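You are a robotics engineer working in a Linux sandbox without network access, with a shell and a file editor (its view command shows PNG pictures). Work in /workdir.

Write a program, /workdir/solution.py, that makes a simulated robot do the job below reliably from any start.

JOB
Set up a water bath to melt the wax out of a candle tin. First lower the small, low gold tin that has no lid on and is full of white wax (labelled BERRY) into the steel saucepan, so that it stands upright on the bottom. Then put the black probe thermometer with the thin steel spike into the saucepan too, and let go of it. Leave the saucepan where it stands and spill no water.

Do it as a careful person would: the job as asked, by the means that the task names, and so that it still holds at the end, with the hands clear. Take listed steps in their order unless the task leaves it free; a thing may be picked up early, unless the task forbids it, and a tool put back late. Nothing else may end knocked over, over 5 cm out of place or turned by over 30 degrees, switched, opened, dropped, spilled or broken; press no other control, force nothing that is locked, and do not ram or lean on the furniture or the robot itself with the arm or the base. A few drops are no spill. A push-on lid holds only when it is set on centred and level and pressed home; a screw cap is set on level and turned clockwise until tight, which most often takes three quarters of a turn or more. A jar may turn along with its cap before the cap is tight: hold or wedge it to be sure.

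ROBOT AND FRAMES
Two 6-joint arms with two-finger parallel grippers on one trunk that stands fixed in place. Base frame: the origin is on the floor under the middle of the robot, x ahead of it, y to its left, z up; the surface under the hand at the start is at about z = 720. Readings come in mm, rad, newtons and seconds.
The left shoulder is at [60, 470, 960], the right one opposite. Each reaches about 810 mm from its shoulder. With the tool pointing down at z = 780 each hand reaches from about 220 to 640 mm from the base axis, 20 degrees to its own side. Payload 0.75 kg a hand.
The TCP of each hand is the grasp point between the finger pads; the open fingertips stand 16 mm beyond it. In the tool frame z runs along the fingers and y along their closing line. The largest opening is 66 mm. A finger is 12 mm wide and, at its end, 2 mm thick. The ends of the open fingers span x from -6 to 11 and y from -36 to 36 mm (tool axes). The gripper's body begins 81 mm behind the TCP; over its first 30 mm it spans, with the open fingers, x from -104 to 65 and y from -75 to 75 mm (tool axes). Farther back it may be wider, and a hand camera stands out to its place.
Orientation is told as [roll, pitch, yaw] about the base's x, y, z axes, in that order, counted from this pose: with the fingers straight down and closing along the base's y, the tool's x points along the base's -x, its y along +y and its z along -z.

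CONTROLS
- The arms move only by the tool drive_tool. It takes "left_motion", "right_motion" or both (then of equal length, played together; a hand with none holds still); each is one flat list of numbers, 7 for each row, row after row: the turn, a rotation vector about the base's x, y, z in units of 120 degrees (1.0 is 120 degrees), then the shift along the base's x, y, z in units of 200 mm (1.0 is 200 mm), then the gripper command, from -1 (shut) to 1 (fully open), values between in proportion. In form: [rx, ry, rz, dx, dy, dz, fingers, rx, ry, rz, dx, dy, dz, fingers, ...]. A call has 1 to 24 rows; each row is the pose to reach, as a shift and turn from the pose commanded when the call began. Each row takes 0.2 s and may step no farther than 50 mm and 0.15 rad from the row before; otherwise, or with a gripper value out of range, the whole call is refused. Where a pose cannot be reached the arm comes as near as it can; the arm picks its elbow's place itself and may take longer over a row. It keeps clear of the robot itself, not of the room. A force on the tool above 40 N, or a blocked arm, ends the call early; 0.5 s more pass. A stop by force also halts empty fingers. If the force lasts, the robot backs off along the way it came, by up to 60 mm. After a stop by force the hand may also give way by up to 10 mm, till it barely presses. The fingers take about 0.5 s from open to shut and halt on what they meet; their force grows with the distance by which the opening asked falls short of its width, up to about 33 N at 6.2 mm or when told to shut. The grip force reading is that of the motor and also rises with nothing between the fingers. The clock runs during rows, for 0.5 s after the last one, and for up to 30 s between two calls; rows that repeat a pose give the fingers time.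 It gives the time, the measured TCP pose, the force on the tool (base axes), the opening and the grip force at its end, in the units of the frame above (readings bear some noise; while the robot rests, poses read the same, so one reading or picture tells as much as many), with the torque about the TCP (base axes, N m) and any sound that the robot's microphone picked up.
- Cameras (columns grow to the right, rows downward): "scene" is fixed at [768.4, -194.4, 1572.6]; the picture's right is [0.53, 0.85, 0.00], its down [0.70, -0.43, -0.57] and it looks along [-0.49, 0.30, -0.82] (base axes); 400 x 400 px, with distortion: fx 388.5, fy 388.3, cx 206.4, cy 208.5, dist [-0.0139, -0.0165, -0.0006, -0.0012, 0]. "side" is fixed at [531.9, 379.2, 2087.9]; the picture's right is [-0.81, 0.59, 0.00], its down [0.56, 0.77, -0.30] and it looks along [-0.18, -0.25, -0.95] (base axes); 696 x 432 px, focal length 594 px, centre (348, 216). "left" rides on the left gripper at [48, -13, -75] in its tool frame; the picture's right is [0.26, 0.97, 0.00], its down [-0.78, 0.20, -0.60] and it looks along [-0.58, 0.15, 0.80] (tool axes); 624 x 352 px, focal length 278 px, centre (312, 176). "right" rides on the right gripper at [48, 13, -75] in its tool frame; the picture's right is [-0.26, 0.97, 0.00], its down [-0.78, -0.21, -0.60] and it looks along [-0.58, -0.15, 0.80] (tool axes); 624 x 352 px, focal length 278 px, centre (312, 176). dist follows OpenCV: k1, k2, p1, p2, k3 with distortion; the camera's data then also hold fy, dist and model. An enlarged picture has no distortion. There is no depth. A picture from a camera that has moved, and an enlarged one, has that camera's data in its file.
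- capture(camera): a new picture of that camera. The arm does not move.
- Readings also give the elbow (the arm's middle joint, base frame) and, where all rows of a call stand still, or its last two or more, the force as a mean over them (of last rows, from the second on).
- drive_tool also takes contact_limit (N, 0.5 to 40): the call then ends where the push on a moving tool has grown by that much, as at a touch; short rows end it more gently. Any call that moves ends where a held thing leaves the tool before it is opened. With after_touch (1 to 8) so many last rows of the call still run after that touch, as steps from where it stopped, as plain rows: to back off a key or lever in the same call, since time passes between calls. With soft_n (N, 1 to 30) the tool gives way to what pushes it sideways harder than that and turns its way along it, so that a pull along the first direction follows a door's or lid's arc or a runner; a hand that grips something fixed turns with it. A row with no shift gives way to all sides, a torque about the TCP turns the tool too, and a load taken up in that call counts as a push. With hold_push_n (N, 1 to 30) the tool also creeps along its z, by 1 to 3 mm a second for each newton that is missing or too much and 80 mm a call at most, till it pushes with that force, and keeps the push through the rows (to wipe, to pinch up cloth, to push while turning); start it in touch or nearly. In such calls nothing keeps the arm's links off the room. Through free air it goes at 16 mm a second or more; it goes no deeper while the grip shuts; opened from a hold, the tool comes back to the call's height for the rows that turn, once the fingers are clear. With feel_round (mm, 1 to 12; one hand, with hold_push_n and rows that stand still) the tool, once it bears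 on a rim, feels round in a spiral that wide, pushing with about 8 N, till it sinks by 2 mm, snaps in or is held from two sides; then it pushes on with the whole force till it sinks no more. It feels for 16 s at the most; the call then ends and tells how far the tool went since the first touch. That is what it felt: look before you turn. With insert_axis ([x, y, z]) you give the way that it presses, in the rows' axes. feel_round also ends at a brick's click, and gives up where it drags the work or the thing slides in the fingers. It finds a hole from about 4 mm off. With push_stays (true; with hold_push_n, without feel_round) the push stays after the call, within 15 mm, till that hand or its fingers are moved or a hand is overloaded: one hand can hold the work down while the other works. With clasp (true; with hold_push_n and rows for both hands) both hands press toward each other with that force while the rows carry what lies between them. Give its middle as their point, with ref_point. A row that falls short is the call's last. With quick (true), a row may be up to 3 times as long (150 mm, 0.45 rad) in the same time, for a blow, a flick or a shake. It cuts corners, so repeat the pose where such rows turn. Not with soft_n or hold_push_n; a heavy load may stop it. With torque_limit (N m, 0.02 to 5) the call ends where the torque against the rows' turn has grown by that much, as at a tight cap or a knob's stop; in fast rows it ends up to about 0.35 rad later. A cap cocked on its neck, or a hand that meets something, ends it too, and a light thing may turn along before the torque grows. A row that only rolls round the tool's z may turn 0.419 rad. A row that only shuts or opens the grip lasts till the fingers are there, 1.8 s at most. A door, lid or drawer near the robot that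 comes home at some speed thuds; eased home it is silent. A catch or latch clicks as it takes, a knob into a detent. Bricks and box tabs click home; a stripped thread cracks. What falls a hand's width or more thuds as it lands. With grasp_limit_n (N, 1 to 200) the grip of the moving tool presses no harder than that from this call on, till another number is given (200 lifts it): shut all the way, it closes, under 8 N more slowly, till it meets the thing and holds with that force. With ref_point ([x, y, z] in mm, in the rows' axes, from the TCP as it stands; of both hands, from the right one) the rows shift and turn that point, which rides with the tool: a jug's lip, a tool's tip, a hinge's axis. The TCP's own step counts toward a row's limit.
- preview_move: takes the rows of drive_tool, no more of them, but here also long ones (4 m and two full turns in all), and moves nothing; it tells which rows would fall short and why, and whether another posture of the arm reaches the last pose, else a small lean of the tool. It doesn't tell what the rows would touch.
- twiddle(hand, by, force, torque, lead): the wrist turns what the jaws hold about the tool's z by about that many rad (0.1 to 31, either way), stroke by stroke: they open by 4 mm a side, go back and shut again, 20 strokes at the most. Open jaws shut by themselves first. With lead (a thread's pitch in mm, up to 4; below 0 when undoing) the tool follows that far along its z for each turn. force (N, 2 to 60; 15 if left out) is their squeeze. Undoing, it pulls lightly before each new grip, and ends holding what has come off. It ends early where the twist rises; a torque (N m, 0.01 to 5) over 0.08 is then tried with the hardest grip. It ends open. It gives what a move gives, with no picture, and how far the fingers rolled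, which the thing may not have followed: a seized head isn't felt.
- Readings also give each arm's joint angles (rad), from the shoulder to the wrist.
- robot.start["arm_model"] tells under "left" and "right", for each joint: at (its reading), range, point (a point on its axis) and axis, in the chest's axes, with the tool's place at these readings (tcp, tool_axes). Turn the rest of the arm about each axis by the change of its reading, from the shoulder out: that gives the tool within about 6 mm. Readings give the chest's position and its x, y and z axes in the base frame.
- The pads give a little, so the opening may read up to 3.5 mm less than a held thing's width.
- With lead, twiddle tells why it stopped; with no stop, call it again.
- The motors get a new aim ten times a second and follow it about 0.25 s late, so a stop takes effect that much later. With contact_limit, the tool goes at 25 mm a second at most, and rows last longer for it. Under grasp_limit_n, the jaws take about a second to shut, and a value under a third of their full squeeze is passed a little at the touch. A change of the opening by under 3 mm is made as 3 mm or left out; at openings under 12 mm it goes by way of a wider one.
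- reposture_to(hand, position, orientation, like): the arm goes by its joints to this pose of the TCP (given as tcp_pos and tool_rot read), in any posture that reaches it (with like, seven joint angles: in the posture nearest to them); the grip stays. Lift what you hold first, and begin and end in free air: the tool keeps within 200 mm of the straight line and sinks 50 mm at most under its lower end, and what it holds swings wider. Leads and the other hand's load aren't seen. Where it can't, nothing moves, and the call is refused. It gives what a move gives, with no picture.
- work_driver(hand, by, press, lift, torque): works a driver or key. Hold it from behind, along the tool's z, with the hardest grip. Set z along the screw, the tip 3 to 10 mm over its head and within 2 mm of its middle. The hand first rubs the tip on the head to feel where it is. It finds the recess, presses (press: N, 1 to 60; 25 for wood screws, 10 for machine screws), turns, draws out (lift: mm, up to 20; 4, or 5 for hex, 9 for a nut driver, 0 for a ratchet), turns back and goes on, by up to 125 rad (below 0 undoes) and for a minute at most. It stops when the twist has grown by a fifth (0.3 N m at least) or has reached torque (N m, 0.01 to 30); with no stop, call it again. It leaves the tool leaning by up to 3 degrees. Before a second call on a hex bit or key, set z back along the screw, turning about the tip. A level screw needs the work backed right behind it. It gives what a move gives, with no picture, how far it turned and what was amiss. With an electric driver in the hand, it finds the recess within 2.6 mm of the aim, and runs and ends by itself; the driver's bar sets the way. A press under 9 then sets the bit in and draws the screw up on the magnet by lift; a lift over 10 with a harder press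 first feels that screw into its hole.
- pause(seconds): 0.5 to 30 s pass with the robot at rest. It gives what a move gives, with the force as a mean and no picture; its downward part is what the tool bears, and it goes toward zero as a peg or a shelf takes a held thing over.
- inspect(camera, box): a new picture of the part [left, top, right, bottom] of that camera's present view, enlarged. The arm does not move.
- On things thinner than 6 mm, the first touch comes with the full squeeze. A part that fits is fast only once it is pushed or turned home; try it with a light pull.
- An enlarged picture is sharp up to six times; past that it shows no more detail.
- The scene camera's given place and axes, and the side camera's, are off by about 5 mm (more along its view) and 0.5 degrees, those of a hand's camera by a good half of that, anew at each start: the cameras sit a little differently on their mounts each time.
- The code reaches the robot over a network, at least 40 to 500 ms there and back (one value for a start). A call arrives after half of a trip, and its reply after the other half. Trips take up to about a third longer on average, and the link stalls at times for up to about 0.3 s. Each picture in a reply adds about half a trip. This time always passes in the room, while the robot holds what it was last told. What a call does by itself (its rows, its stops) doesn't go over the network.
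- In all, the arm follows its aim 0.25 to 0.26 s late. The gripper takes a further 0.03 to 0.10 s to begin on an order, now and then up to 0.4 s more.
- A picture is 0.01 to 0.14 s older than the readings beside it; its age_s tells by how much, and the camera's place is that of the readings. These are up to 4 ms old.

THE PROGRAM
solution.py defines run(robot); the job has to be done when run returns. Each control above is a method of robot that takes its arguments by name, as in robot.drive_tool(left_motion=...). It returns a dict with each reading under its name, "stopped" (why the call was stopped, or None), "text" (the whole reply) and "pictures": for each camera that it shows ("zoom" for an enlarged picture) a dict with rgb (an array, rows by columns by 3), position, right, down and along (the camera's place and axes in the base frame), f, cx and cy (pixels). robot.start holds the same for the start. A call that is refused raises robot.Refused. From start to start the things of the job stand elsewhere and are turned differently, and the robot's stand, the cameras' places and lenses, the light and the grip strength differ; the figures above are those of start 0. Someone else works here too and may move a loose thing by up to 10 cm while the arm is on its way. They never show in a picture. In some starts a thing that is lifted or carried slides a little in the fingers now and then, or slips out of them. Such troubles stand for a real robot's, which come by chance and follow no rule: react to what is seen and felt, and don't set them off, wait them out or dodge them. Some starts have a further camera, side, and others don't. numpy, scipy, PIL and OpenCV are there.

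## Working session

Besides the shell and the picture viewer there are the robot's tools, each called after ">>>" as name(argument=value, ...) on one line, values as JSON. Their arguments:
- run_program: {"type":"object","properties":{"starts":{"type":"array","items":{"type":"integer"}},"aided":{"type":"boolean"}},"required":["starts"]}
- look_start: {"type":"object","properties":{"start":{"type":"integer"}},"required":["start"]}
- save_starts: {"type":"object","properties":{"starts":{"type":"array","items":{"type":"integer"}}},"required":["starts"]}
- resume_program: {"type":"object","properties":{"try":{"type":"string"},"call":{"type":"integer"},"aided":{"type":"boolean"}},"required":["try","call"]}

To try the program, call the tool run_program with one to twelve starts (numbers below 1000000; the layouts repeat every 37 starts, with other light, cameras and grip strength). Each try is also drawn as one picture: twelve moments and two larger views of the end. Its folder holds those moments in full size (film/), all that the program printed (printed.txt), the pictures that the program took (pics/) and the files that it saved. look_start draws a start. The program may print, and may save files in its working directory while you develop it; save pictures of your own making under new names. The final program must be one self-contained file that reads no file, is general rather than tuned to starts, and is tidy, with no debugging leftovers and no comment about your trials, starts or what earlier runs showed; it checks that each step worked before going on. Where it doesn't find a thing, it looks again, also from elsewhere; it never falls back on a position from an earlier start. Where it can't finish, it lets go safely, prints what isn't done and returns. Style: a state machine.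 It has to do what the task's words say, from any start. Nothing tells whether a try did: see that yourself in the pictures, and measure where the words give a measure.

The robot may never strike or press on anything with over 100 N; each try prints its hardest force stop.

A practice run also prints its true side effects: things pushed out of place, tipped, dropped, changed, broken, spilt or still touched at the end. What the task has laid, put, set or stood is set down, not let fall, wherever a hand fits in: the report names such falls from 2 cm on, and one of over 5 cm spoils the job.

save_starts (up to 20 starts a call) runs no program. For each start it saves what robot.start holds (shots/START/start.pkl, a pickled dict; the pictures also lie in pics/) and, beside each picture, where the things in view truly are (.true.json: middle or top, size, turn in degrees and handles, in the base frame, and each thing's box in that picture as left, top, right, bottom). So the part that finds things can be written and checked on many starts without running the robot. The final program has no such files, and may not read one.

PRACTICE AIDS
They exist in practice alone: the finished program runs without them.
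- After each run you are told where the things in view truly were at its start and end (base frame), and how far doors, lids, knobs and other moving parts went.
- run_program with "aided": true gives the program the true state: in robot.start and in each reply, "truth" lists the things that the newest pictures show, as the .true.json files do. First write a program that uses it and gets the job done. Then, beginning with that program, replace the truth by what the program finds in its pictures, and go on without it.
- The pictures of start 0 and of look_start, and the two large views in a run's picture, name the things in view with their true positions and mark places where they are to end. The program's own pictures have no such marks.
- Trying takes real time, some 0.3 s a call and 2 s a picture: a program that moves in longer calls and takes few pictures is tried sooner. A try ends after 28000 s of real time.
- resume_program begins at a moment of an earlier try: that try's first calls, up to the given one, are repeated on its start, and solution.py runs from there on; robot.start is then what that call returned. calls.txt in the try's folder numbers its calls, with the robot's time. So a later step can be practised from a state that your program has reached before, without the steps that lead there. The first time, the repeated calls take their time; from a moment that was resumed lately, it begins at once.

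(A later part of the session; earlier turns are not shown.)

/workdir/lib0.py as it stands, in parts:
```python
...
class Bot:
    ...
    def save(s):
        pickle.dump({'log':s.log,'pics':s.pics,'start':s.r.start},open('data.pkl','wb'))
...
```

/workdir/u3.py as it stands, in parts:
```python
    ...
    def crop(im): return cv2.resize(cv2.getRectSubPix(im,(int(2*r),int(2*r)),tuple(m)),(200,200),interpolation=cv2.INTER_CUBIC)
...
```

>>> run_program(starts=[192,193,194,195,196,197,198,199,200,201,202,208])

```text
start 192: the program ran to its end; ended at 206 s after 147 calls; force stops 0; side effects: none; picture: runs/045_start192/film.png
truly, at the start (base frame, mm): candle tin middle [344.0, -40.0, 738.0], turned -165.0 degrees; saucepan top [449.0, 208.0, 726.0], turned 167.0 degrees; probe thermometer middle [509.0, -76.0, 728.0], turned -1.0 degrees; saucepan middle [379.0, 224.0, 763.0], turned 167.0 degrees; thermometer power button middle [433.0, -74.0, 738.0], slid to -0.0 (shut 0.0, open 1.0); tin lid middle [400.0, -300.0, 726.0], turned -90.0 degrees; crumpled tissue middle [605.0, 24.0, 729.0], its own corners [[578.0, 60.0, 726.0], [584.0, -3.0, 720.0], [632.0, -6.0, 720.0], [626.0, 49.0, 721.0]], 61% lying open
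truly, at the end (base frame, mm): candle tin middle [463.0, 193.0, 744.0], turned -157.0 degrees; saucepan top [449.0, 208.0, 726.0], turned 167.0 degrees; probe thermometer middle [439.0, 208.0, 773.0], turned 46.0 degrees; saucepan middle [379.0, 224.0, 763.0], turned 167.0 degrees; tin lid middle [400.0, -300.0, 726.0], turned -90.0 degrees; thermometer hold button middle [419.0, 186.0, 800.0], slid to -0.0 (shut 0.0, open 1.0); thermometer power button middle [397.0, 163.0, 818.0], slid to -0.0 (shut 0.0, open 1.0)
truly, parts that move: thermometer power button slides from 0 (shut) to 1 (open) mm: -0 at the start, -0 to -0 on the way, -0 at the end; thermometer hold button slides from 0 (shut) to 1 (open) mm: -0 at the start, -0 to -0 on the way, -0 at the end; scale power button slides from 0 (shut) to 1 (open) mm: -0 at the start, -0 to -0 on the way, -0 at the end; scale tare button slides from 0 (shut) to 1 (open) mm: -0 at the start, -0 to -0 on the way, -0 at the end; scale light button slides from 0 (shut) to 1 (open) mm: -0 at the start, -0 to -0 on the way, -0 at the end; notebook cover turns from 0 (shut) to 178 (open) degrees: -0 at the start, -0 to -0 on the way, -0 at the end; gas knob turns from 0 (shut) to -120 (open) degrees: -0 at the start, -0 to -0 on the way, -0 at the end
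The candle tin is not in the fingers; looking for it again.
Done: the tin stands in the saucepan and the thermometer leans in it.

start 193: the program ran to its end; ended at 202 s after 184 calls; force stops 0; side effects: none; picture: runs/045_start193/film.png
truly, at the start (base frame, mm): candle tin middle [318.0, -148.0, 738.0], turned 86.0 degrees; saucepan top [334.0, 189.0, 726.0], turned -16.0 degrees; probe thermometer middle [512.0, -171.0, 728.0], turned 86.0 degrees; saucepan middle [403.0, 169.0, 763.0], turned -16.0 degrees; tin lid middle [400.0, -350.0, 726.0], turned -90.0 degrees
truly, at the end (base frame, mm): candle tin middle [340.0, 211.0, 744.0], turned 80.0 degrees; saucepan top [334.0, 189.0, 726.0], turned -16.0 degrees; probe thermometer middle [322.0, 178.0, 773.0], turned -17.0 degrees; saucepan middle [403.0, 169.0, 763.0], turned -16.0 degrees; thermometer power button middle [264.0, 197.0, 819.0], slid to -0.0 (shut 0.0, open 1.0); tin lid middle [400.0, -350.0, 726.0], turned -90.0 degrees; thermometer hold button middle [295.0, 188.0, 800.0], slid to -0.0 (shut 0.0, open 1.0)
truly, parts that move: thermometer hold button slides from 0 (shut) to 1 (open) mm: -0 at the start, -0 to -0 on the way, -0 at the end; thermometer power button slides from 0 (shut) to 1 (open) mm: -0 at the start, -0 to -0 on the way, -0 at the end; scale power button slides from 0 (shut) to 1 (open) mm: -0 at the start, -0 to -0 on the way, -0 at the end; notebook cover turns from 0 (shut) to 178 (open) degrees: -0 at the start, -0 to -0 on the way, -0 at the end; scale tare button slides from 0 (shut) to 1 (open) mm: -0 at the start, -0 to -0 on the way, -0 at the end; scale light button slides from 0 (shut) to 1 (open) mm: -0 at the start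, -0 to -0 on the way, -0 at the end; gas knob turns from 0 (shut) to -120 (open) degrees: -0 at the start, -0 to -0 on the way, -0 at the end; lighter button slides from 0 (shut) to 4 (open) mm: -0 at the start, -0 to -0 on the way, -0 at the end
The candle tin is not in the fingers; looking for it again.
Done: the tin stands in the saucepan and the thermometer leans in it.

start 194: the program ran to its end; ended at 190 s after 170 calls; force stops 0; side effects: none; picture: runs/045_start194/film.png
truly, at the start (base frame, mm): candle tin middle [539.0, -113.0, 738.0], turned 93.0 degrees; saucepan top [451.0, 203.0, 726.0], turned -167.0 degrees; probe thermometer middle [366.0, -144.0, 728.0], turned -163.0 degrees; saucepan middle [381.0, 187.0, 763.0], turned -167.0 degrees; tin lid middle [400.0, -300.0, 726.0], turned -90.0 degrees; crumpled tissue middle [605.0, 24.0, 729.0], its own corners [[578.0, 60.0, 726.0], [584.0, -3.0, 720.0], [632.0, -6.0, 720.0], [626.0, 49.0, 721.0]], 61% lying open
truly, at the end (base frame, mm): candle tin middle [441.0, 228.0, 744.0], turned 111.0 degrees; saucepan top [451.0, 203.0, 726.0], turned -167.0 degrees; probe thermometer middle [450.0, 192.0, 773.0], turned 39.0 degrees; saucepan middle [381.0, 187.0, 763.0], turned -167.0 degrees; tin lid middle [400.0, -300.0, 726.0], turned -90.0 degrees; thermometer power button middle [401.0, 154.0, 818.0], slid to -0.0 (shut 0.0, open 1.0); thermometer hold button middle [427.0, 174.0, 800.0], slid to -0.0 (shut 0.0, open 1.0)
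truly, parts that move: thermometer hold button slides from 0 (shut) to 1 (open) mm: -0 at the start, -0 to -0 on the way, -0 at the end; thermometer power button slides from 0 (shut) to 1 (open) mm: -0 at the start, -0 to -0 on the way, -0 at the end; scale power button slides from 0 (shut) to 1 (open) mm: -0 at the start, -0 to -0 on the way, -0 at the end; scale tare button slides from 0 (shut) to 1 (open) mm: -0 at the start, -0 to -0 on the way, -0 at the end; scale light button slides from 0 (shut) to 1 (open) mm: -0 at the start, -0 to -0 on the way, -0 at the end; notebook cover turns from 0 (shut) to 178 (open) degrees: -0 at the start, -0 to -0 on the way, -0 at the end; lighter button slides from 0 (shut) to 4 (open) mm: -0 at the start, -0 to -0 on the way, -0 at the end; gas knob turns from 0 (shut) to -120 (open) degrees: -0 at the start, -0 to -0 on the way, -0 at the end
Done: the tin stands in the saucepan and the thermometer leans in it.

start 195: the program ran to its end; ended at 248 s after 192 calls; force stops 0; side effects: none; picture: runs/045_start195/film.png
truly, at the start (base frame, mm): candle tin middle [424.0, -122.0, 738.0], turned 42.0 degrees; saucepan top [442.0, 162.0, 726.0], turned 150.0 degrees; probe thermometer middle [265.0, -175.0, 728.0], turned 144.0 degrees; saucepan middle [380.0, 198.0, 763.0], turned 150.0 degrees; crumpled tissue middle [605.0, -26.0, 729.0], its own corners [[578.0, 10.0, 726.0], [584.0, -53.0, 720.0], [632.0, -56.0, 720.0], [626.0, -1.0, 721.0]], 61% lying open; tin lid middle [400.0, -350.0, 726.0], turned -90.0 degrees
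truly, at the end (base frame, mm): candle tin middle [425.0, 188.0, 744.0], turned -17.0 degrees; saucepan top [442.0, 162.0, 726.0], turned 150.0 degrees; probe thermometer middle [440.0, 150.0, 773.0], turned 28.0 degrees; saucepan middle [380.0, 198.0, 763.0], turned 150.0 degrees; tin lid middle [400.0, -350.0, 726.0], turned -90.0 degrees; thermometer power button middle [384.0, 123.0, 818.0], slid to -0.0 (shut 0.0, open 1.0); thermometer hold button middle [413.0, 138.0, 800.0], slid to -0.0 (shut 0.0, open 1.0)
truly, parts that move: thermometer power button slides from 0 (shut) to 1 (open) mm: -0 at the start, -0 to -0 on the way, -0 at the end; thermometer hold button slides from 0 (shut) to 1 (open) mm: -0 at the start, -0 to -0 on the way, -0 at the end; notebook cover turns from 0 (shut) to 178 (open) degrees: -0 at the start, -0 to -0 on the way, -0 at the end; scale power button slides from 0 (shut) to 1 (open) mm: -0 at the start, -0 to -0 on the way, -0 at the end; scale tare button slides from 0 (shut) to 1 (open) mm: -0 at the start, -0 to -0 on the way, -0 at the end; scale light button slides from 0 (shut) to 1 (open) mm: -0 at the start, -0 to -0 on the way, -0 at the end; lighter button slides from 0 (shut) to 4 (open) mm: -0 at the start, -0 to -0 on the way, -0 at the end; gas knob turns from 0 (shut) to -120 (open) degrees: -0 at the start, -0 to -0 on the way, -0 at the end
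The candle tin is not in the fingers; looking for it again.
Done: the tin stands in the saucepan and the thermometer leans in it.

start 196: the program ran to its end; ended at 243 s after 162 calls; force stops 0; side effects: none; picture: runs/045_start196/film.png
truly, at the start (base frame, mm): candle tin middle [430.0, -115.0, 738.0], turned -91.0 degrees; saucepan top [362.0, 213.0, 726.0], turned -112.0 degrees; probe thermometer middle [423.0, -270.0, 728.0], turned -97.0 degrees; saucepan middle [335.0, 146.0, 763.0], turned -112.0 degrees; tin lid middle [350.0, -300.0, 726.0], turned -90.0 degrees; crumpled tissue middle [555.0, 24.0, 729.0], its own corners [[528.0, 60.0, 726.0], [534.0, -3.0, 720.0], [582.0, -6.0, 720.0], [576.0, 49.0, 721.0]], 61% lying open; scale power button middle [657.0, -133.0, 744.0], slid to -0.0 (shut 0.0, open 1.0); notebook cover middle [588.0, -340.0, 726.0], turned to -0.0 degrees (shut 0.0, open 178.0); scale tare button middle [660.0, -150.0, 744.0], slid to -0.0 (shut 0.0, open 1.0); scale light button middle [662.0, -167.0, 744.0], slid to -0.0 (shut 0.0, open 1.0); notebook middle [588.0, -340.0, 723.0], turned -75.0 degrees; paper tissue middle [615.0, -287.0, 720.0], its own corners [[543.0, -273.0, 720.0], [597.0, -358.0, 720.0], [687.0, -301.0, 720.0], [633.0, -216.0, 720.0]], 100% lying open
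truly, at the end (base frame, mm): candle tin middle [376.0, 234.0, 744.0], turned 63.0 degrees; saucepan top [362.0, 213.0, 726.0], turned -112.0 degrees; probe thermometer middle [348.0, 207.0, 773.0], turned -36.0 degrees; saucepan middle [335.0, 146.0, 763.0], turned -112.0 degrees; thermometer power button middle [299.0, 244.0, 818.0], slid to -0.0 (shut 0.0, open 1.0); thermometer hold button middle [325.0, 225.0, 800.0], slid to -0.0 (shut 0.0, open 1.0); tin lid middle [350.0, -300.0, 726.0], turned -90.0 degrees; spoon middle [540.0, -485.0, 729.0], turned 6.0 degrees; fresh tissue middle [529.0, -600.0, 721.0], its own corners [[481.0, -545.0, 721.0], [470.0, -644.0, 720.0], [573.0, -655.0, 720.0], [582.0, -555.0, 720.0]], 100% lying open
truly, parts that move: scale power button slides from 0 (shut) to 1 (open) mm: -0 at the start, -0 to -0 on the way, -0 at the end; notebook cover turns from 0 (shut) to 178 (open) degrees: -0 at the start, -0 to -0 on the way, -0 at the end; scale tare button slides from 0 (shut) to 1 (open) mm: -0 at the start, -0 to -0 on the way, -0 at the end; scale light button slides from 0 (shut) to 1 (open) mm: -0 at the start, -0 to -0 on the way, -0 at the end; thermometer power button slides from 0 (shut) to 1 (open) mm: -0 at the start, -0 to -0 on the way, -0 at the end; thermometer hold button slides from 0 (shut) to 1 (open) mm: -0 at the start, -0 to -0 on the way, -0 at the end; lighter button slides from 0 (shut) to 4 (open) mm: -0 at the start, -0 to -0 on the way, -0 at the end; gas knob turns from 0 (shut) to -120 (open) degrees: -0 at the start, -0 to -0 on the way, -0 at the end
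Done: the tin stands in the saucepan and the thermometer leans in it.

start 197: the program ran to its end; ended at 148 s after 125 calls; force stops 0; side effects: none; picture: runs/045_start197/film.png
truly, at the start (base frame, mm): candle tin middle [381.0, -17.0, 738.0], turned 29.0 degrees; saucepan top [502.0, 281.0, 726.0], turned -178.0 degrees; probe thermometer middle [567.0, -79.0, 728.0], turned -53.0 degrees; saucepan middle [430.0, 278.0, 763.0], turned -178.0 degrees; tin lid middle [400.0, -250.0, 726.0], turned -90.0 degrees; crumpled tissue middle [605.0, 74.0, 729.0], its own corners [[578.0, 110.0, 726.0], [584.0, 47.0, 720.0], [632.0, 44.0, 720.0], [626.0, 99.0, 721.0]], 61% lying open; black pen middle [752.0, 260.0, 725.0], turned 111.0 degrees; lighter middle [694.0, 118.0, 726.0], turned -60.0 degrees
truly, at the end (base frame, mm): candle tin middle [508.0, 267.0, 744.0], turned 29.0 degrees; saucepan top [502.0, 281.0, 726.0], turned -178.0 degrees; probe thermometer middle [501.0, 301.0, 773.0], turned -152.0 degrees; saucepan middle [430.0, 278.0, 763.0], turned -178.0 degrees; thermometer hold button middle [527.0, 314.0, 801.0], slid to -0.0 (shut 0.0, open 1.0); thermometer power button middle [556.0, 329.0, 819.0], slid to -0.0 (shut 0.0, open 1.0); tin lid middle [400.0, -250.0, 726.0], turned -90.0 degrees; fresh tissue middle [579.0, -550.0, 721.0], its own corners [[531.0, -495.0, 721.0], [520.0, -594.0, 720.0], [623.0, -605.0, 720.0], [632.0, -505.0, 720.0]], 100% lying open
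truly, parts that move: thermometer power button slides from 0 (shut) to 1 (open) mm: -0 at the start, -0 to -0 on the way, -0 at the end; thermometer hold button slides from 0 (shut) to 1 (open) mm: -0 at the start, -0 to -0 on the way, -0 at the end; scale power button slides from 0 (shut) to 1 (open) mm: -0 at the start, -0 to -0 on the way, -0 at the end; scale tare button slides from 0 (shut) to 1 (open) mm: -0 at the start, -0 to -0 on the way, -0 at the end; scale light button slides from 0 (shut) to 1 (open) mm: -0 at the start, -0 to -0 on the way, -0 at the end; notebook cover turns from 0 (shut) to 178 (open) degrees: -0 at the start, -0 to -0 on the way, -0 at the end; lighter button slides from 0 (shut) to 4 (open) mm: -0 at the start, -0 to -0 on the way, -0 at the end; gas knob turns from 0 (shut) to -120 (open) degrees: -0 at the start, -0 to -0 on the way, -0 at the end
Done: the tin stands in the saucepan and the thermometer leans in it.

start 198: the program ran to its end; ended at 119 s after 92 calls; force stops 0; side effects: none; picture: runs/045_start198/film.png
truly, at the start (base frame, mm): candle tin middle [558.0, -114.0, 738.0], turned -77.0 degrees; saucepan top [388.0, 39.0, 726.0], turned 89.0 degrees; probe thermometer middle [279.0, -177.0, 728.0], turned 148.0 degrees; saucepan middle [389.0, 111.0, 763.0], turned 89.0 degrees; thermometer power button middle [344.0, -217.0, 738.0], slid to -0.0 (shut 0.0, open 1.0); tin lid middle [400.0, -350.0, 726.0], turned -90.0 degrees; crumpled tissue middle [605.0, -26.0, 729.0], its own corners [[578.0, 10.0, 726.0], [584.0, -53.0, 720.0], [632.0, -56.0, 720.0], [626.0, -1.0, 721.0]], 61% lying open; lighter middle [694.0, 18.0, 726.0], turned -60.0 degrees; scale power button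 middle [707.0, -183.0, 744.0], slid to -0.0 (shut 0.0, open 1.0); scale tare button middle [709.0, -200.0, 744.0], slid to -0.0 (shut 0.0, open 1.0); notebook cover middle [638.0, -390.0, 726.0], turned to -0.0 degrees (shut 0.0, open 178.0); scale light button middle [712.0, -217.0, 744.0], slid to -0.0 (shut 0.0, open 1.0); notebook middle [638.0, -390.0, 723.0], turned -76.0 degrees; paper tissue middle [665.0, -337.0, 720.0], its own corners [[593.0, -324.0, 720.0], [647.0, -408.0, 720.0], [736.0, -351.0, 720.0], [683.0, -267.0, 720.0]], 100% lying open
truly, at the end (base frame, mm): candle tin middle [413.0, 45.0, 744.0], turned -78.0 degrees; saucepan top [388.0, 39.0, 726.0], turned 89.0 degrees; probe thermometer middle [381.0, 44.0, 773.0], turned -73.0 degrees; saucepan middle [389.0, 111.0, 763.0], turned 89.0 degrees; tin lid middle [400.0, -350.0, 726.0], turned -90.0 degrees; thermometer power button middle [363.0, 103.0, 818.0], slid to -0.0 (shut 0.0, open 1.0)
truly, parts that move: thermometer power button slides from 0 (shut) to 1 (open) mm: -0 at the start, -0 to -0 on the way, -0 at the end; scale power button slides from 0 (shut) to 1 (open) mm: -0 at the start, -0 to -0 on the way, -0 at the end; scale tare button slides from 0 (shut) to 1 (open) mm: -0 at the start, -0 to -0 on the way, -0 at the end; notebook cover turns from 0 (shut) to 178 (open) degrees: -0 at the start, -0 to -0 on the way, -0 at the end; scale light button slides from 0 (shut) to 1 (open) mm: -0 at the start, -0 to -0 on the way, -0 at the end; thermometer hold button slides from 0 (shut) to 1 (open) mm: -0 at the start, -0 to -0 on the way, -0 at the end; lighter button slides from 0 (shut) to 4 (open) mm: -0 at the start, -0 to -0 on the way, -0 at the end
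Done: the tin stands in the saucepan and the thermometer leans in it.

start 199: the program ran to its end; ended at 192 s after 171 calls; force stops 0; side effects: none; picture: runs/045_start199/film.png
truly, at the start (base frame, mm): candle tin middle [404.0, -119.0, 738.0], turned -151.0 degrees; saucepan top [448.0, 64.0, 726.0], turned 169.0 degrees; probe thermometer middle [524.0, -175.0, 728.0], turned 75.0 degrees; saucepan middle [377.0, 77.0, 763.0], turned 169.0 degrees; tin lid middle [400.0, -350.0, 726.0], turned -90.0 degrees; crumpled tissue middle [605.0, -26.0, 729.0], its own corners [[578.0, 10.0, 726.0], [584.0, -53.0, 720.0], [632.0, -56.0, 720.0], [626.0, -1.0, 721.0]], 61% lying open; notebook cover middle [638.0, -390.0, 726.0], turned to -0.0 degrees (shut 0.0, open 178.0); notebook middle [638.0, -390.0, 723.0], turned -75.0 degrees; paper tissue middle [665.0, -337.0, 720.0], its own corners [[593.0, -323.0, 720.0], [647.0, -408.0, 720.0], [737.0, -351.0, 720.0], [683.0, -266.0, 720.0]], 100% lying open; scale tare button middle [710.0, -200.0, 744.0], slid to -0.0 (shut 0.0, open 1.0); scale light button middle [712.0, -217.0, 744.0], slid to -0.0 (shut 0.0, open 1.0); scale power button middle [707.0, -183.0, 744.0], slid to -0.0 (shut 0.0, open 1.0); lighter middle [694.0, 18.0, 726.0], turned -60.0 degrees
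truly, at the end (base frame, mm): candle tin middle [436.0, 91.0, 744.0], turned -171.0 degrees; saucepan top [448.0, 65.0, 726.0], turned 170.0 degrees; probe thermometer middle [444.0, 52.0, 773.0], turned 15.0 degrees; saucepan middle [377.0, 77.0, 763.0], turned 170.0 degrees; tin lid middle [400.0, -350.0, 726.0], turned -90.0 degrees
truly, parts that move: notebook cover turns from 0 (shut) to 178 (open) degrees: -0 at the start, -0 to -0 on the way, -0 at the end; scale tare button slides from 0 (shut) to 1 (open) mm: -0 at the start, -0 to -0 on the way, -0 at the end; scale light button slides from 0 (shut) to 1 (open) mm: -0 at the start, -0 to -0 on the way, -0 at the end; scale power button slides from 0 (shut) to 1 (open) mm: -0 at the start, -0 to -0 on the way, -0 at the end; thermometer power button slides from 0 (shut) to 1 (open) mm: -0 at the start, -0 to -0 on the way, -0 at the end; thermometer hold button slides from 0 (shut) to 1 (open) mm: -0 at the start, -0 to -0 on the way, -0 at the end; lighter button slides from 0 (shut) to 4 (open) mm: -0 at the start, -0 to -0 on the way, -0 at the end
Done: the tin stands in the saucepan and the thermometer leans in it.

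start 200: the program ran to its end; ended at 299 s after 204 calls; force stops 0; side effects: none; picture: runs/045_start200/film.png
truly, at the start (base frame, mm): candle tin middle [239.0, -55.0, 738.0], turned -180.0 degrees; saucepan top [301.0, 218.0, 726.0], turned 8.0 degrees; probe thermometer middle [317.0, -19.0, 728.0], turned 105.0 degrees; saucepan middle [372.0, 228.0, 763.0], turned 8.0 degrees; tin lid middle [350.0, -300.0, 726.0], turned -90.0 degrees; crumpled tissue middle [555.0, 24.0, 729.0], its own corners [[528.0, 60.0, 726.0], [534.0, -3.0, 720.0], [582.0, -6.0, 720.0], [576.0, 49.0, 721.0]], 61% lying open
truly, at the end (base frame, mm): candle tin middle [274.0, 233.0, 744.0], turned 74.0 degrees; saucepan top [300.0, 218.0, 726.0], turned 9.0 degrees; probe thermometer middle [303.0, 208.0, 773.0], turned 54.0 degrees; saucepan middle [372.0, 228.0, 763.0], turned 9.0 degrees; tin lid middle [350.0, -300.0, 726.0], turned -90.0 degrees; thermometer hold button middle [285.0, 185.0, 800.0], slid to -0.0 (shut 0.0, open 1.0); thermometer power button middle [266.0, 158.0, 818.0], slid to -0.0 (shut 0.0, open 1.0); fresh tissue middle [529.0, -600.0, 721.0], its own corners [[481.0, -545.0, 721.0], [470.0, -644.0, 720.0], [573.0, -655.0, 720.0], [582.0, -555.0, 720.0]], 100% lying open; spoon middle [540.0, -485.0, 729.0], turned 6.0 degrees
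truly, parts that move: thermometer hold button slides from 0 (shut) to 1 (open) mm: -0 at the start, -0 to -0 on the way, -0 at the end; thermometer power button slides from 0 (shut) to 1 (open) mm: -0 at the start, -0 to -0 on the way, -0 at the end; notebook cover turns from 0 (shut) to 178 (open) degrees: -0 at the start, -0 to -0 on the way, -0 at the end; scale power button slides from 0 (shut) to 1 (open) mm: -0 at the start, -0 to -0 on the way, -0 at the end; scale tare button slides from 0 (shut) to 1 (open) mm: -0 at the start, -0 to -0 on the way, -0 at the end; scale light button slides from 0 (shut) to 1 (open) mm: -0 at the start, -0 to -0 on the way, -0 at the end; gas knob turns from 0 (shut) to -120 (open) degrees: -0 at the start, -0 to -0 on the way, -0 at the end
Done: the tin stands in the saucepan and the thermometer leans in it.

start 201: the program ran to its end; ended at 187 s after 170 calls; force stops 0; side effects: none; picture: runs/045_start201/film.png
truly, at the start (base frame, mm): candle tin middle [360.0, -64.0, 738.0], turned -84.0 degrees; saucepan top [388.0, 163.0, 726.0], turned 105.0 degrees; probe thermometer middle [230.0, -146.0, 728.0], turned 134.0 degrees; saucepan middle [370.0, 233.0, 763.0], turned 105.0 degrees; crumpled tissue middle [555.0, 24.0, 729.0], its own corners [[528.0, 60.0, 726.0], [534.0, -3.0, 720.0], [582.0, -6.0, 720.0], [576.0, 49.0, 721.0]], 61% lying open; tin lid middle [350.0, -300.0, 726.0], turned -90.0 degrees; lighter middle [644.0, 68.0, 726.0], turned -60.0 degrees
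truly, at the end (base frame, mm): candle tin middle [378.0, 187.0, 744.0], turned -134.0 degrees; saucepan top [388.0, 163.0, 726.0], turned 105.0 degrees; probe thermometer middle [385.0, 151.0, 773.0], turned 21.0 degrees; saucepan middle [370.0, 232.0, 763.0], turned 105.0 degrees; tin lid middle [350.0, -300.0, 726.0], turned -90.0 degrees; thermometer power button middle [327.0, 129.0, 818.0], slid to -0.0 (shut 0.0, open 1.0); thermometer hold button middle [357.0, 141.0, 800.0], slid to -0.0 (shut 0.0, open 1.0); fresh tissue middle [529.0, -600.0, 721.0], its own corners [[480.0, -545.0, 721.0], [470.0, -644.0, 720.0], [573.0, -655.0, 720.0], [582.0, -556.0, 720.0]], 100% lying open; spoon middle [540.0, -485.0, 729.0], turned 6.0 degrees
truly, parts that move: thermometer hold button slides from 0 (shut) to 1 (open) mm: -0 at the start, -0 to -0 on the way, -0 at the end; thermometer power button slides from 0 (shut) to 1 (open) mm: -0 at the start, -0 to -0 on the way, -0 at the end; scale power button slides from 0 (shut) to 1 (open) mm: -0 at the start, -0 to -0 on the way, -0 at the end; scale tare button slides from 0 (shut) to 1 (open) mm: -0 at the start, -0 to -0 on the way, -0 at the end; scale light button slides from 0 (shut) to 1 (open) mm: -0 at the start, -0 to -0 on the way, -0 at the end; notebook cover turns from 0 (shut) to 178 (open) degrees: -0 at the start, -0 to -0 on the way, -0 at the end
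Done: the tin stands in the saucepan and the thermometer leans in it.

start 202: the program ran to its end; ended at 243 s after 163 calls; force stops 0; side effects: none; picture: runs/045_start202/film.png
truly, at the start (base frame, mm): candle tin middle [465.0, -107.0, 738.0], turned 88.0 degrees; saucepan top [400.0, 150.0, 726.0], turned 90.0 degrees; probe thermometer middle [296.0, -55.0, 728.0], turned 139.0 degrees; saucepan middle [400.0, 222.0, 763.0], turned 90.0 degrees; crumpled tissue middle [555.0, 24.0, 729.0], its own corners [[528.0, 60.0, 726.0], [534.0, -3.0, 720.0], [582.0, -6.0, 720.0], [576.0, 49.0, 721.0]], 61% lying open; tin lid middle [350.0, -300.0, 726.0], turned -90.0 degrees; lighter middle [644.0, 68.0, 726.0], turned -60.0 degrees
truly, at the end (base frame, mm): candle tin middle [389.0, 172.0, 744.0], turned 105.0 degrees; saucepan top [400.0, 150.0, 726.0], turned 90.0 degrees; probe thermometer middle [400.0, 131.0, 773.0], turned 23.0 degrees; saucepan middle [400.0, 222.0, 763.0], turned 90.0 degrees; tin lid middle [350.0, -300.0, 726.0], turned -90.0 degrees; spoon middle [540.0, -485.0, 729.0], turned 6.0 degrees; fresh tissue middle [529.0, -600.0, 721.0], its own corners [[480.0, -545.0, 721.0], [470.0, -644.0, 720.0], [573.0, -655.0, 720.0], [582.0, -556.0, 720.0]], 100% lying open; thermometer power button middle [342.0, 109.0, 818.0], slid to -0.0 (shut 0.0, open 1.0); thermometer hold button middle [372.0, 121.0, 800.0], slid to -0.0 (shut 0.0, open 1.0)
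truly, parts that move: thermometer hold button slides from 0 (shut) to 1 (open) mm: -0 at the start, -0 to -0 on the way, -0 at the end; thermometer power button slides from 0 (shut) to 1 (open) mm: -0 at the start, -0 to -0 on the way, -0 at the end; notebook cover turns from 0 (shut) to 178 (open) degrees: -0 at the start, -0 to -0 on the way, -0 at the end; scale power button slides from 0 (shut) to 1 (open) mm: -0 at the start, -0 to -0 on the way, -0 at the end; scale tare button slides from 0 (shut) to 1 (open) mm: -0 at the start, -0 to -0 on the way, -0 at the end; scale light button slides from 0 (shut) to 1 (open) mm: -0 at the start, -0 to -0 on the way, -0 at the end; lighter button slides from 0 (shut) to 4 (open) mm: -0 at the start, -0 to -0 on the way, -0 at the end
Done: the tin stands in the saucepan and the thermometer leans in it.

start 208: the program ran to its end; ended at 117 s after 96 calls; force stops 0; side effects: none; picture: runs/045_start208/film.png
truly, at the start (base frame, mm): candle tin middle [473.0, -138.0, 738.0], turned 73.0 degrees; saucepan top [372.0, 61.0, 726.0], turned 80.0 degrees; probe thermometer middle [279.0, -114.0, 728.0], turned -170.0 degrees; saucepan middle [384.0, 132.0, 763.0], turned 80.0 degrees; tin lid middle [350.0, -300.0, 726.0], turned -90.0 degrees; notebook cover middle [588.0, -340.0, 726.0], turned to -0.0 degrees (shut 0.0, open 178.0); notebook middle [588.0, -340.0, 723.0], turned -76.0 degrees; paper tissue middle [615.0, -287.0, 720.0], its own corners [[543.0, -274.0, 720.0], [597.0, -358.0, 720.0], [686.0, -301.0, 720.0], [633.0, -217.0, 720.0]], 100% lying open; scale light button middle [662.0, -167.0, 744.0], slid to -0.0 (shut 0.0, open 1.0); scale tare button middle [659.0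, -150.0, 744.0], slid to -0.0 (shut 0.0, open 1.0); scale power button middle [657.0, -133.0, 744.0], slid to -0.0 (shut 0.0, open 1.0); crumpled tissue middle [555.0, 24.0, 729.0], its own corners [[528.0, 60.0, 726.0], [534.0, -3.0, 720.0], [582.0, -6.0, 720.0], [576.0, 49.0, 721.0]], 61% lying open
truly, at the end (base frame, mm): candle tin middle [394.0, 64.0, 744.0], turned 64.0 degrees; saucepan top [372.0, 61.0, 726.0], turned 80.0 degrees; probe thermometer middle [351.0, 66.0, 774.0], turned -80.0 degrees; saucepan middle [384.0, 132.0, 763.0], turned 80.0 degrees; tin lid middle [350.0, -300.0, 726.0], turned -90.0 degrees; thermometer power button middle [341.0, 127.0, 819.0], slid to -0.0 (shut 0.0, open 1.0); fresh tissue middle [529.0, -600.0, 721.0], its own corners [[480.0, -545.0, 721.0], [470.0, -644.0, 720.0], [573.0, -655.0, 720.0], [582.0, -556.0, 720.0]], 100% lying open; spoon middle [540.0, -485.0, 729.0], turned 6.0 degrees; thermometer hold button middle [347.0, 95.0, 801.0], slid to -0.0 (shut 0.0, open 1.0)
truly, parts that move: notebook cover turns from 0 (shut) to 178 (open) degrees: -0 at the start, -0 to -0 on the way, -0 at the end; scale light button slides from 0 (shut) to 1 (open) mm: -0 at the start, -0 to -0 on the way, -0 at the end; scale tare button slides from 0 (shut) to 1 (open) mm: -0 at the start, -0 to -0 on the way, -0 at the end; scale power button slides from 0 (shut) to 1 (open) mm: -0 at the start, -0 to -0 on the way, -0 at the end; thermometer power button slides from 0 (shut) to 1 (open) mm: -0 at the start, -0 to -0 on the way, -0 at the end; thermometer hold button slides from 0 (shut) to 1 (open) mm: -0 at the start, -0 to -0 on the way, -0 at the end; lighter button slides from 0 (shut) to 4 (open) mm: -0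 at the start, -0 to -0 on the way, -0 at the end
Done: the tin stands in the saucepan and the thermometer leans in it.
```

```bash
cd /workdir && cmp solution.py final_v6.py && echo same && python3 - <<'E'
from PIL import Image, ImageDraw
import glob
fs=sorted(glob.glob('runs/045_start*/film.png'))
W=400
m=Image.new('RGB',(4*W,3*W))
for i,f in enumerate(fs):
    im=Image.open(f).convert('RGB').crop((120,600,520,1000))
    ImageDraw.Draw(im).text((4,4),f.split('/')[1],fill=(255,0,0))
    m.paste(im,((i%4)*W,(i//4)*W))
m.save('v/end045.png')
E
for s in 192 193 195; do echo == $s; cat runs/045_start$s/printed.txt; grep -n -i -E "left|slip|thud|stop" runs/045_start$s/calls.txt | grep -i -E "slip|thud|stop|leav" | cut -c1-220; done; ls runs/045_start192 runs/045_start192/film
```

```text
same
== 192
The candle tin is not in the fingers; looking for it again.
Done: the tin stands in the saucepan and the thermometer leans in it.
== 193
The candle tin is not in the fingers; looking for it again.
Done: the tin stands in the saucepan and the thermometer leans in it.
== 195
The candle tin is not in the fingers; looking for it again.
Done: the tin stands in the saucepan and the thermometer leans in it.
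runs/045_start192:
calls.txt
film
film.png
pics
printed.txt
solution.py

runs/045_start192/film:
00_0s.png
01_12s.png
02_28s.png
03_46s.png
04_58s.png
05_76s.png
06_87s.png
07_105s.png
08_125s.png
09_151s.png
10_179s.png
11_206s.png
```

View /workdir/runs/045_start195/film.png

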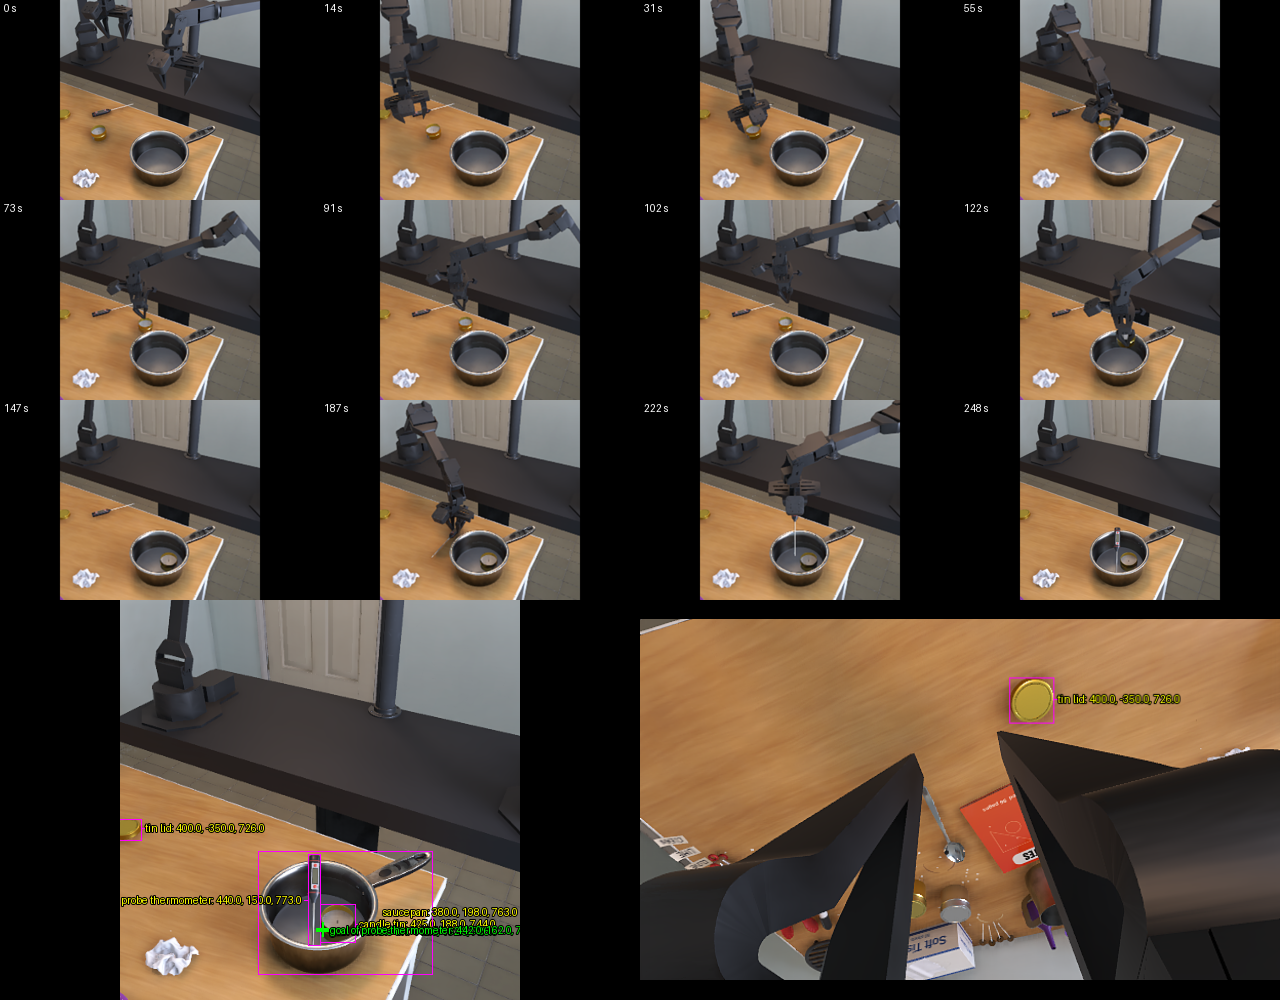

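View /workdir/v/end045.png

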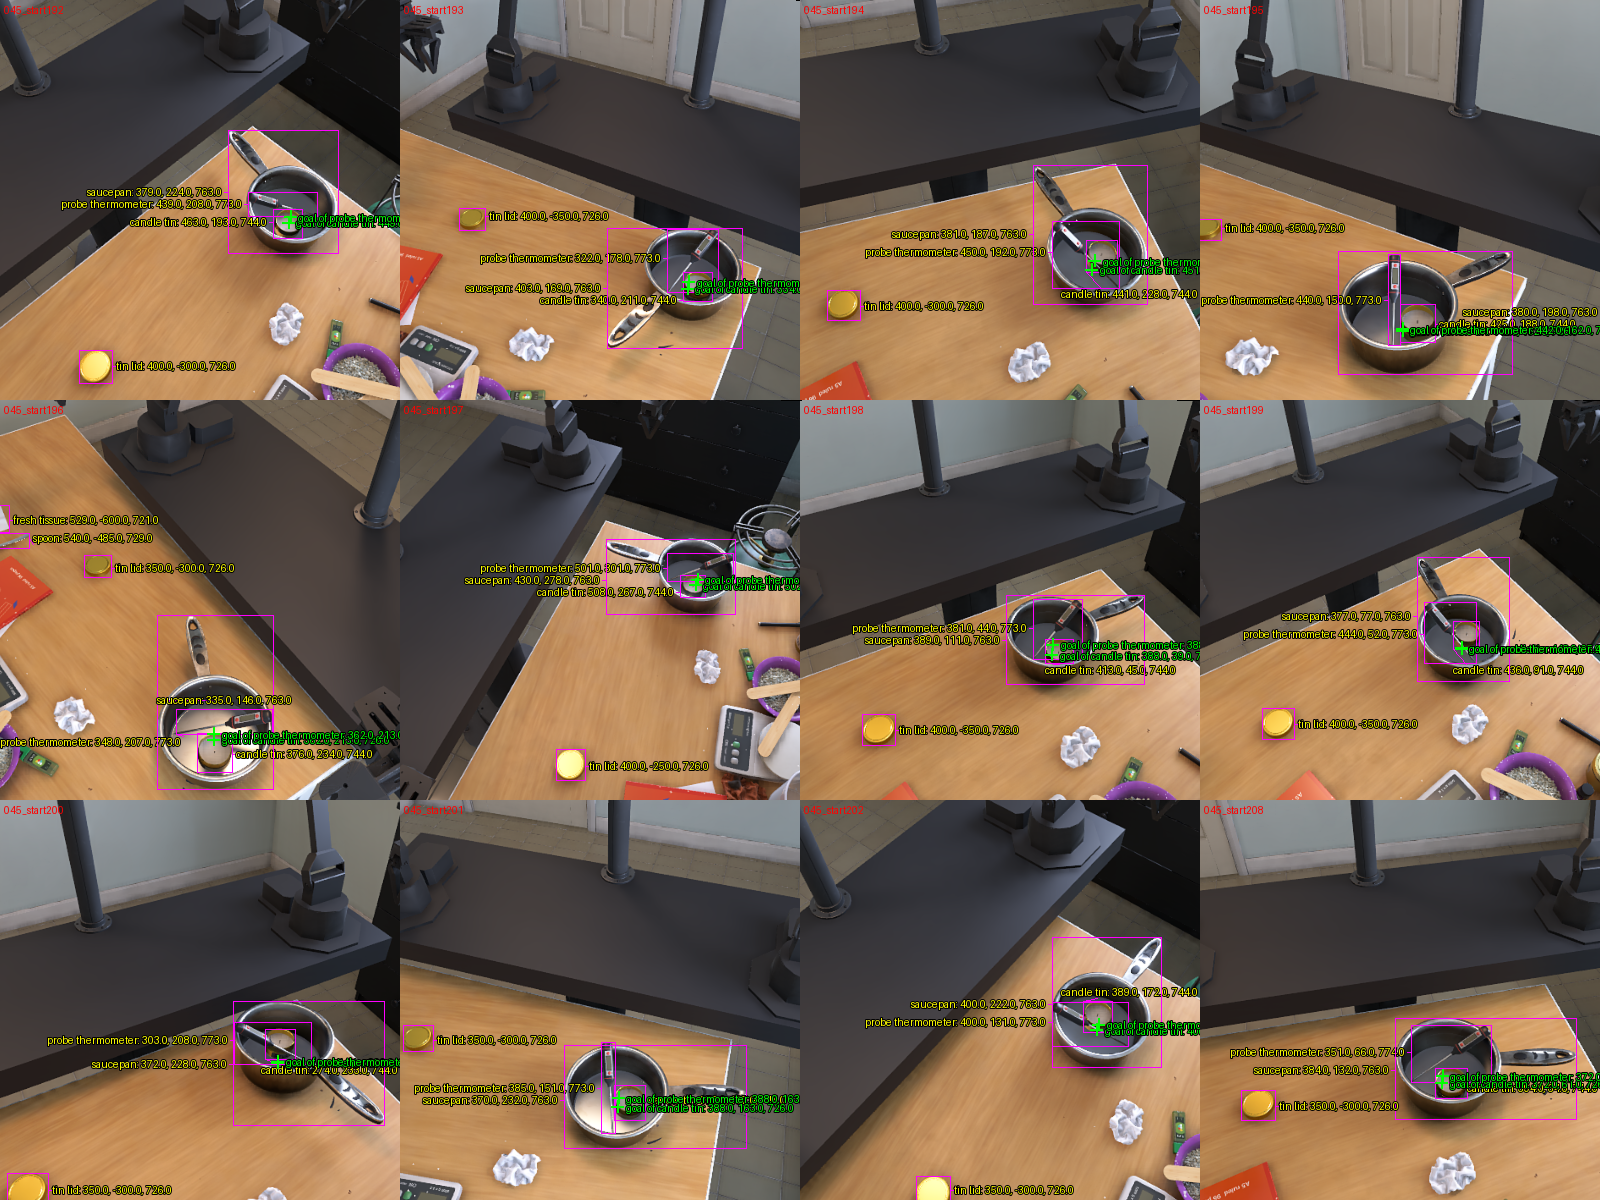

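```bash
cd /workdir && for s in 192 193 195; do echo == $s; head -3 runs/045_start$s/calls.txt | cut -c1-200; awk '{print length}' runs/045_start$s/calls.txt | sort -n | tail -1; done; cmp solution.py runs/045_start208/solution.py && echo "solution.py is the file that ran"
```

```text
== 192
1 0.3 s capture
2 0.9 s capture
3 1.4 s inspect
22
== 193
1 0.2 s capture
2 0.3 s capture
3 0.5 s inspect
22
== 195
1 0.3 s capture
2 0.7 s capture
3 1.3 s inspect
22
solution.py is the file that ran
```

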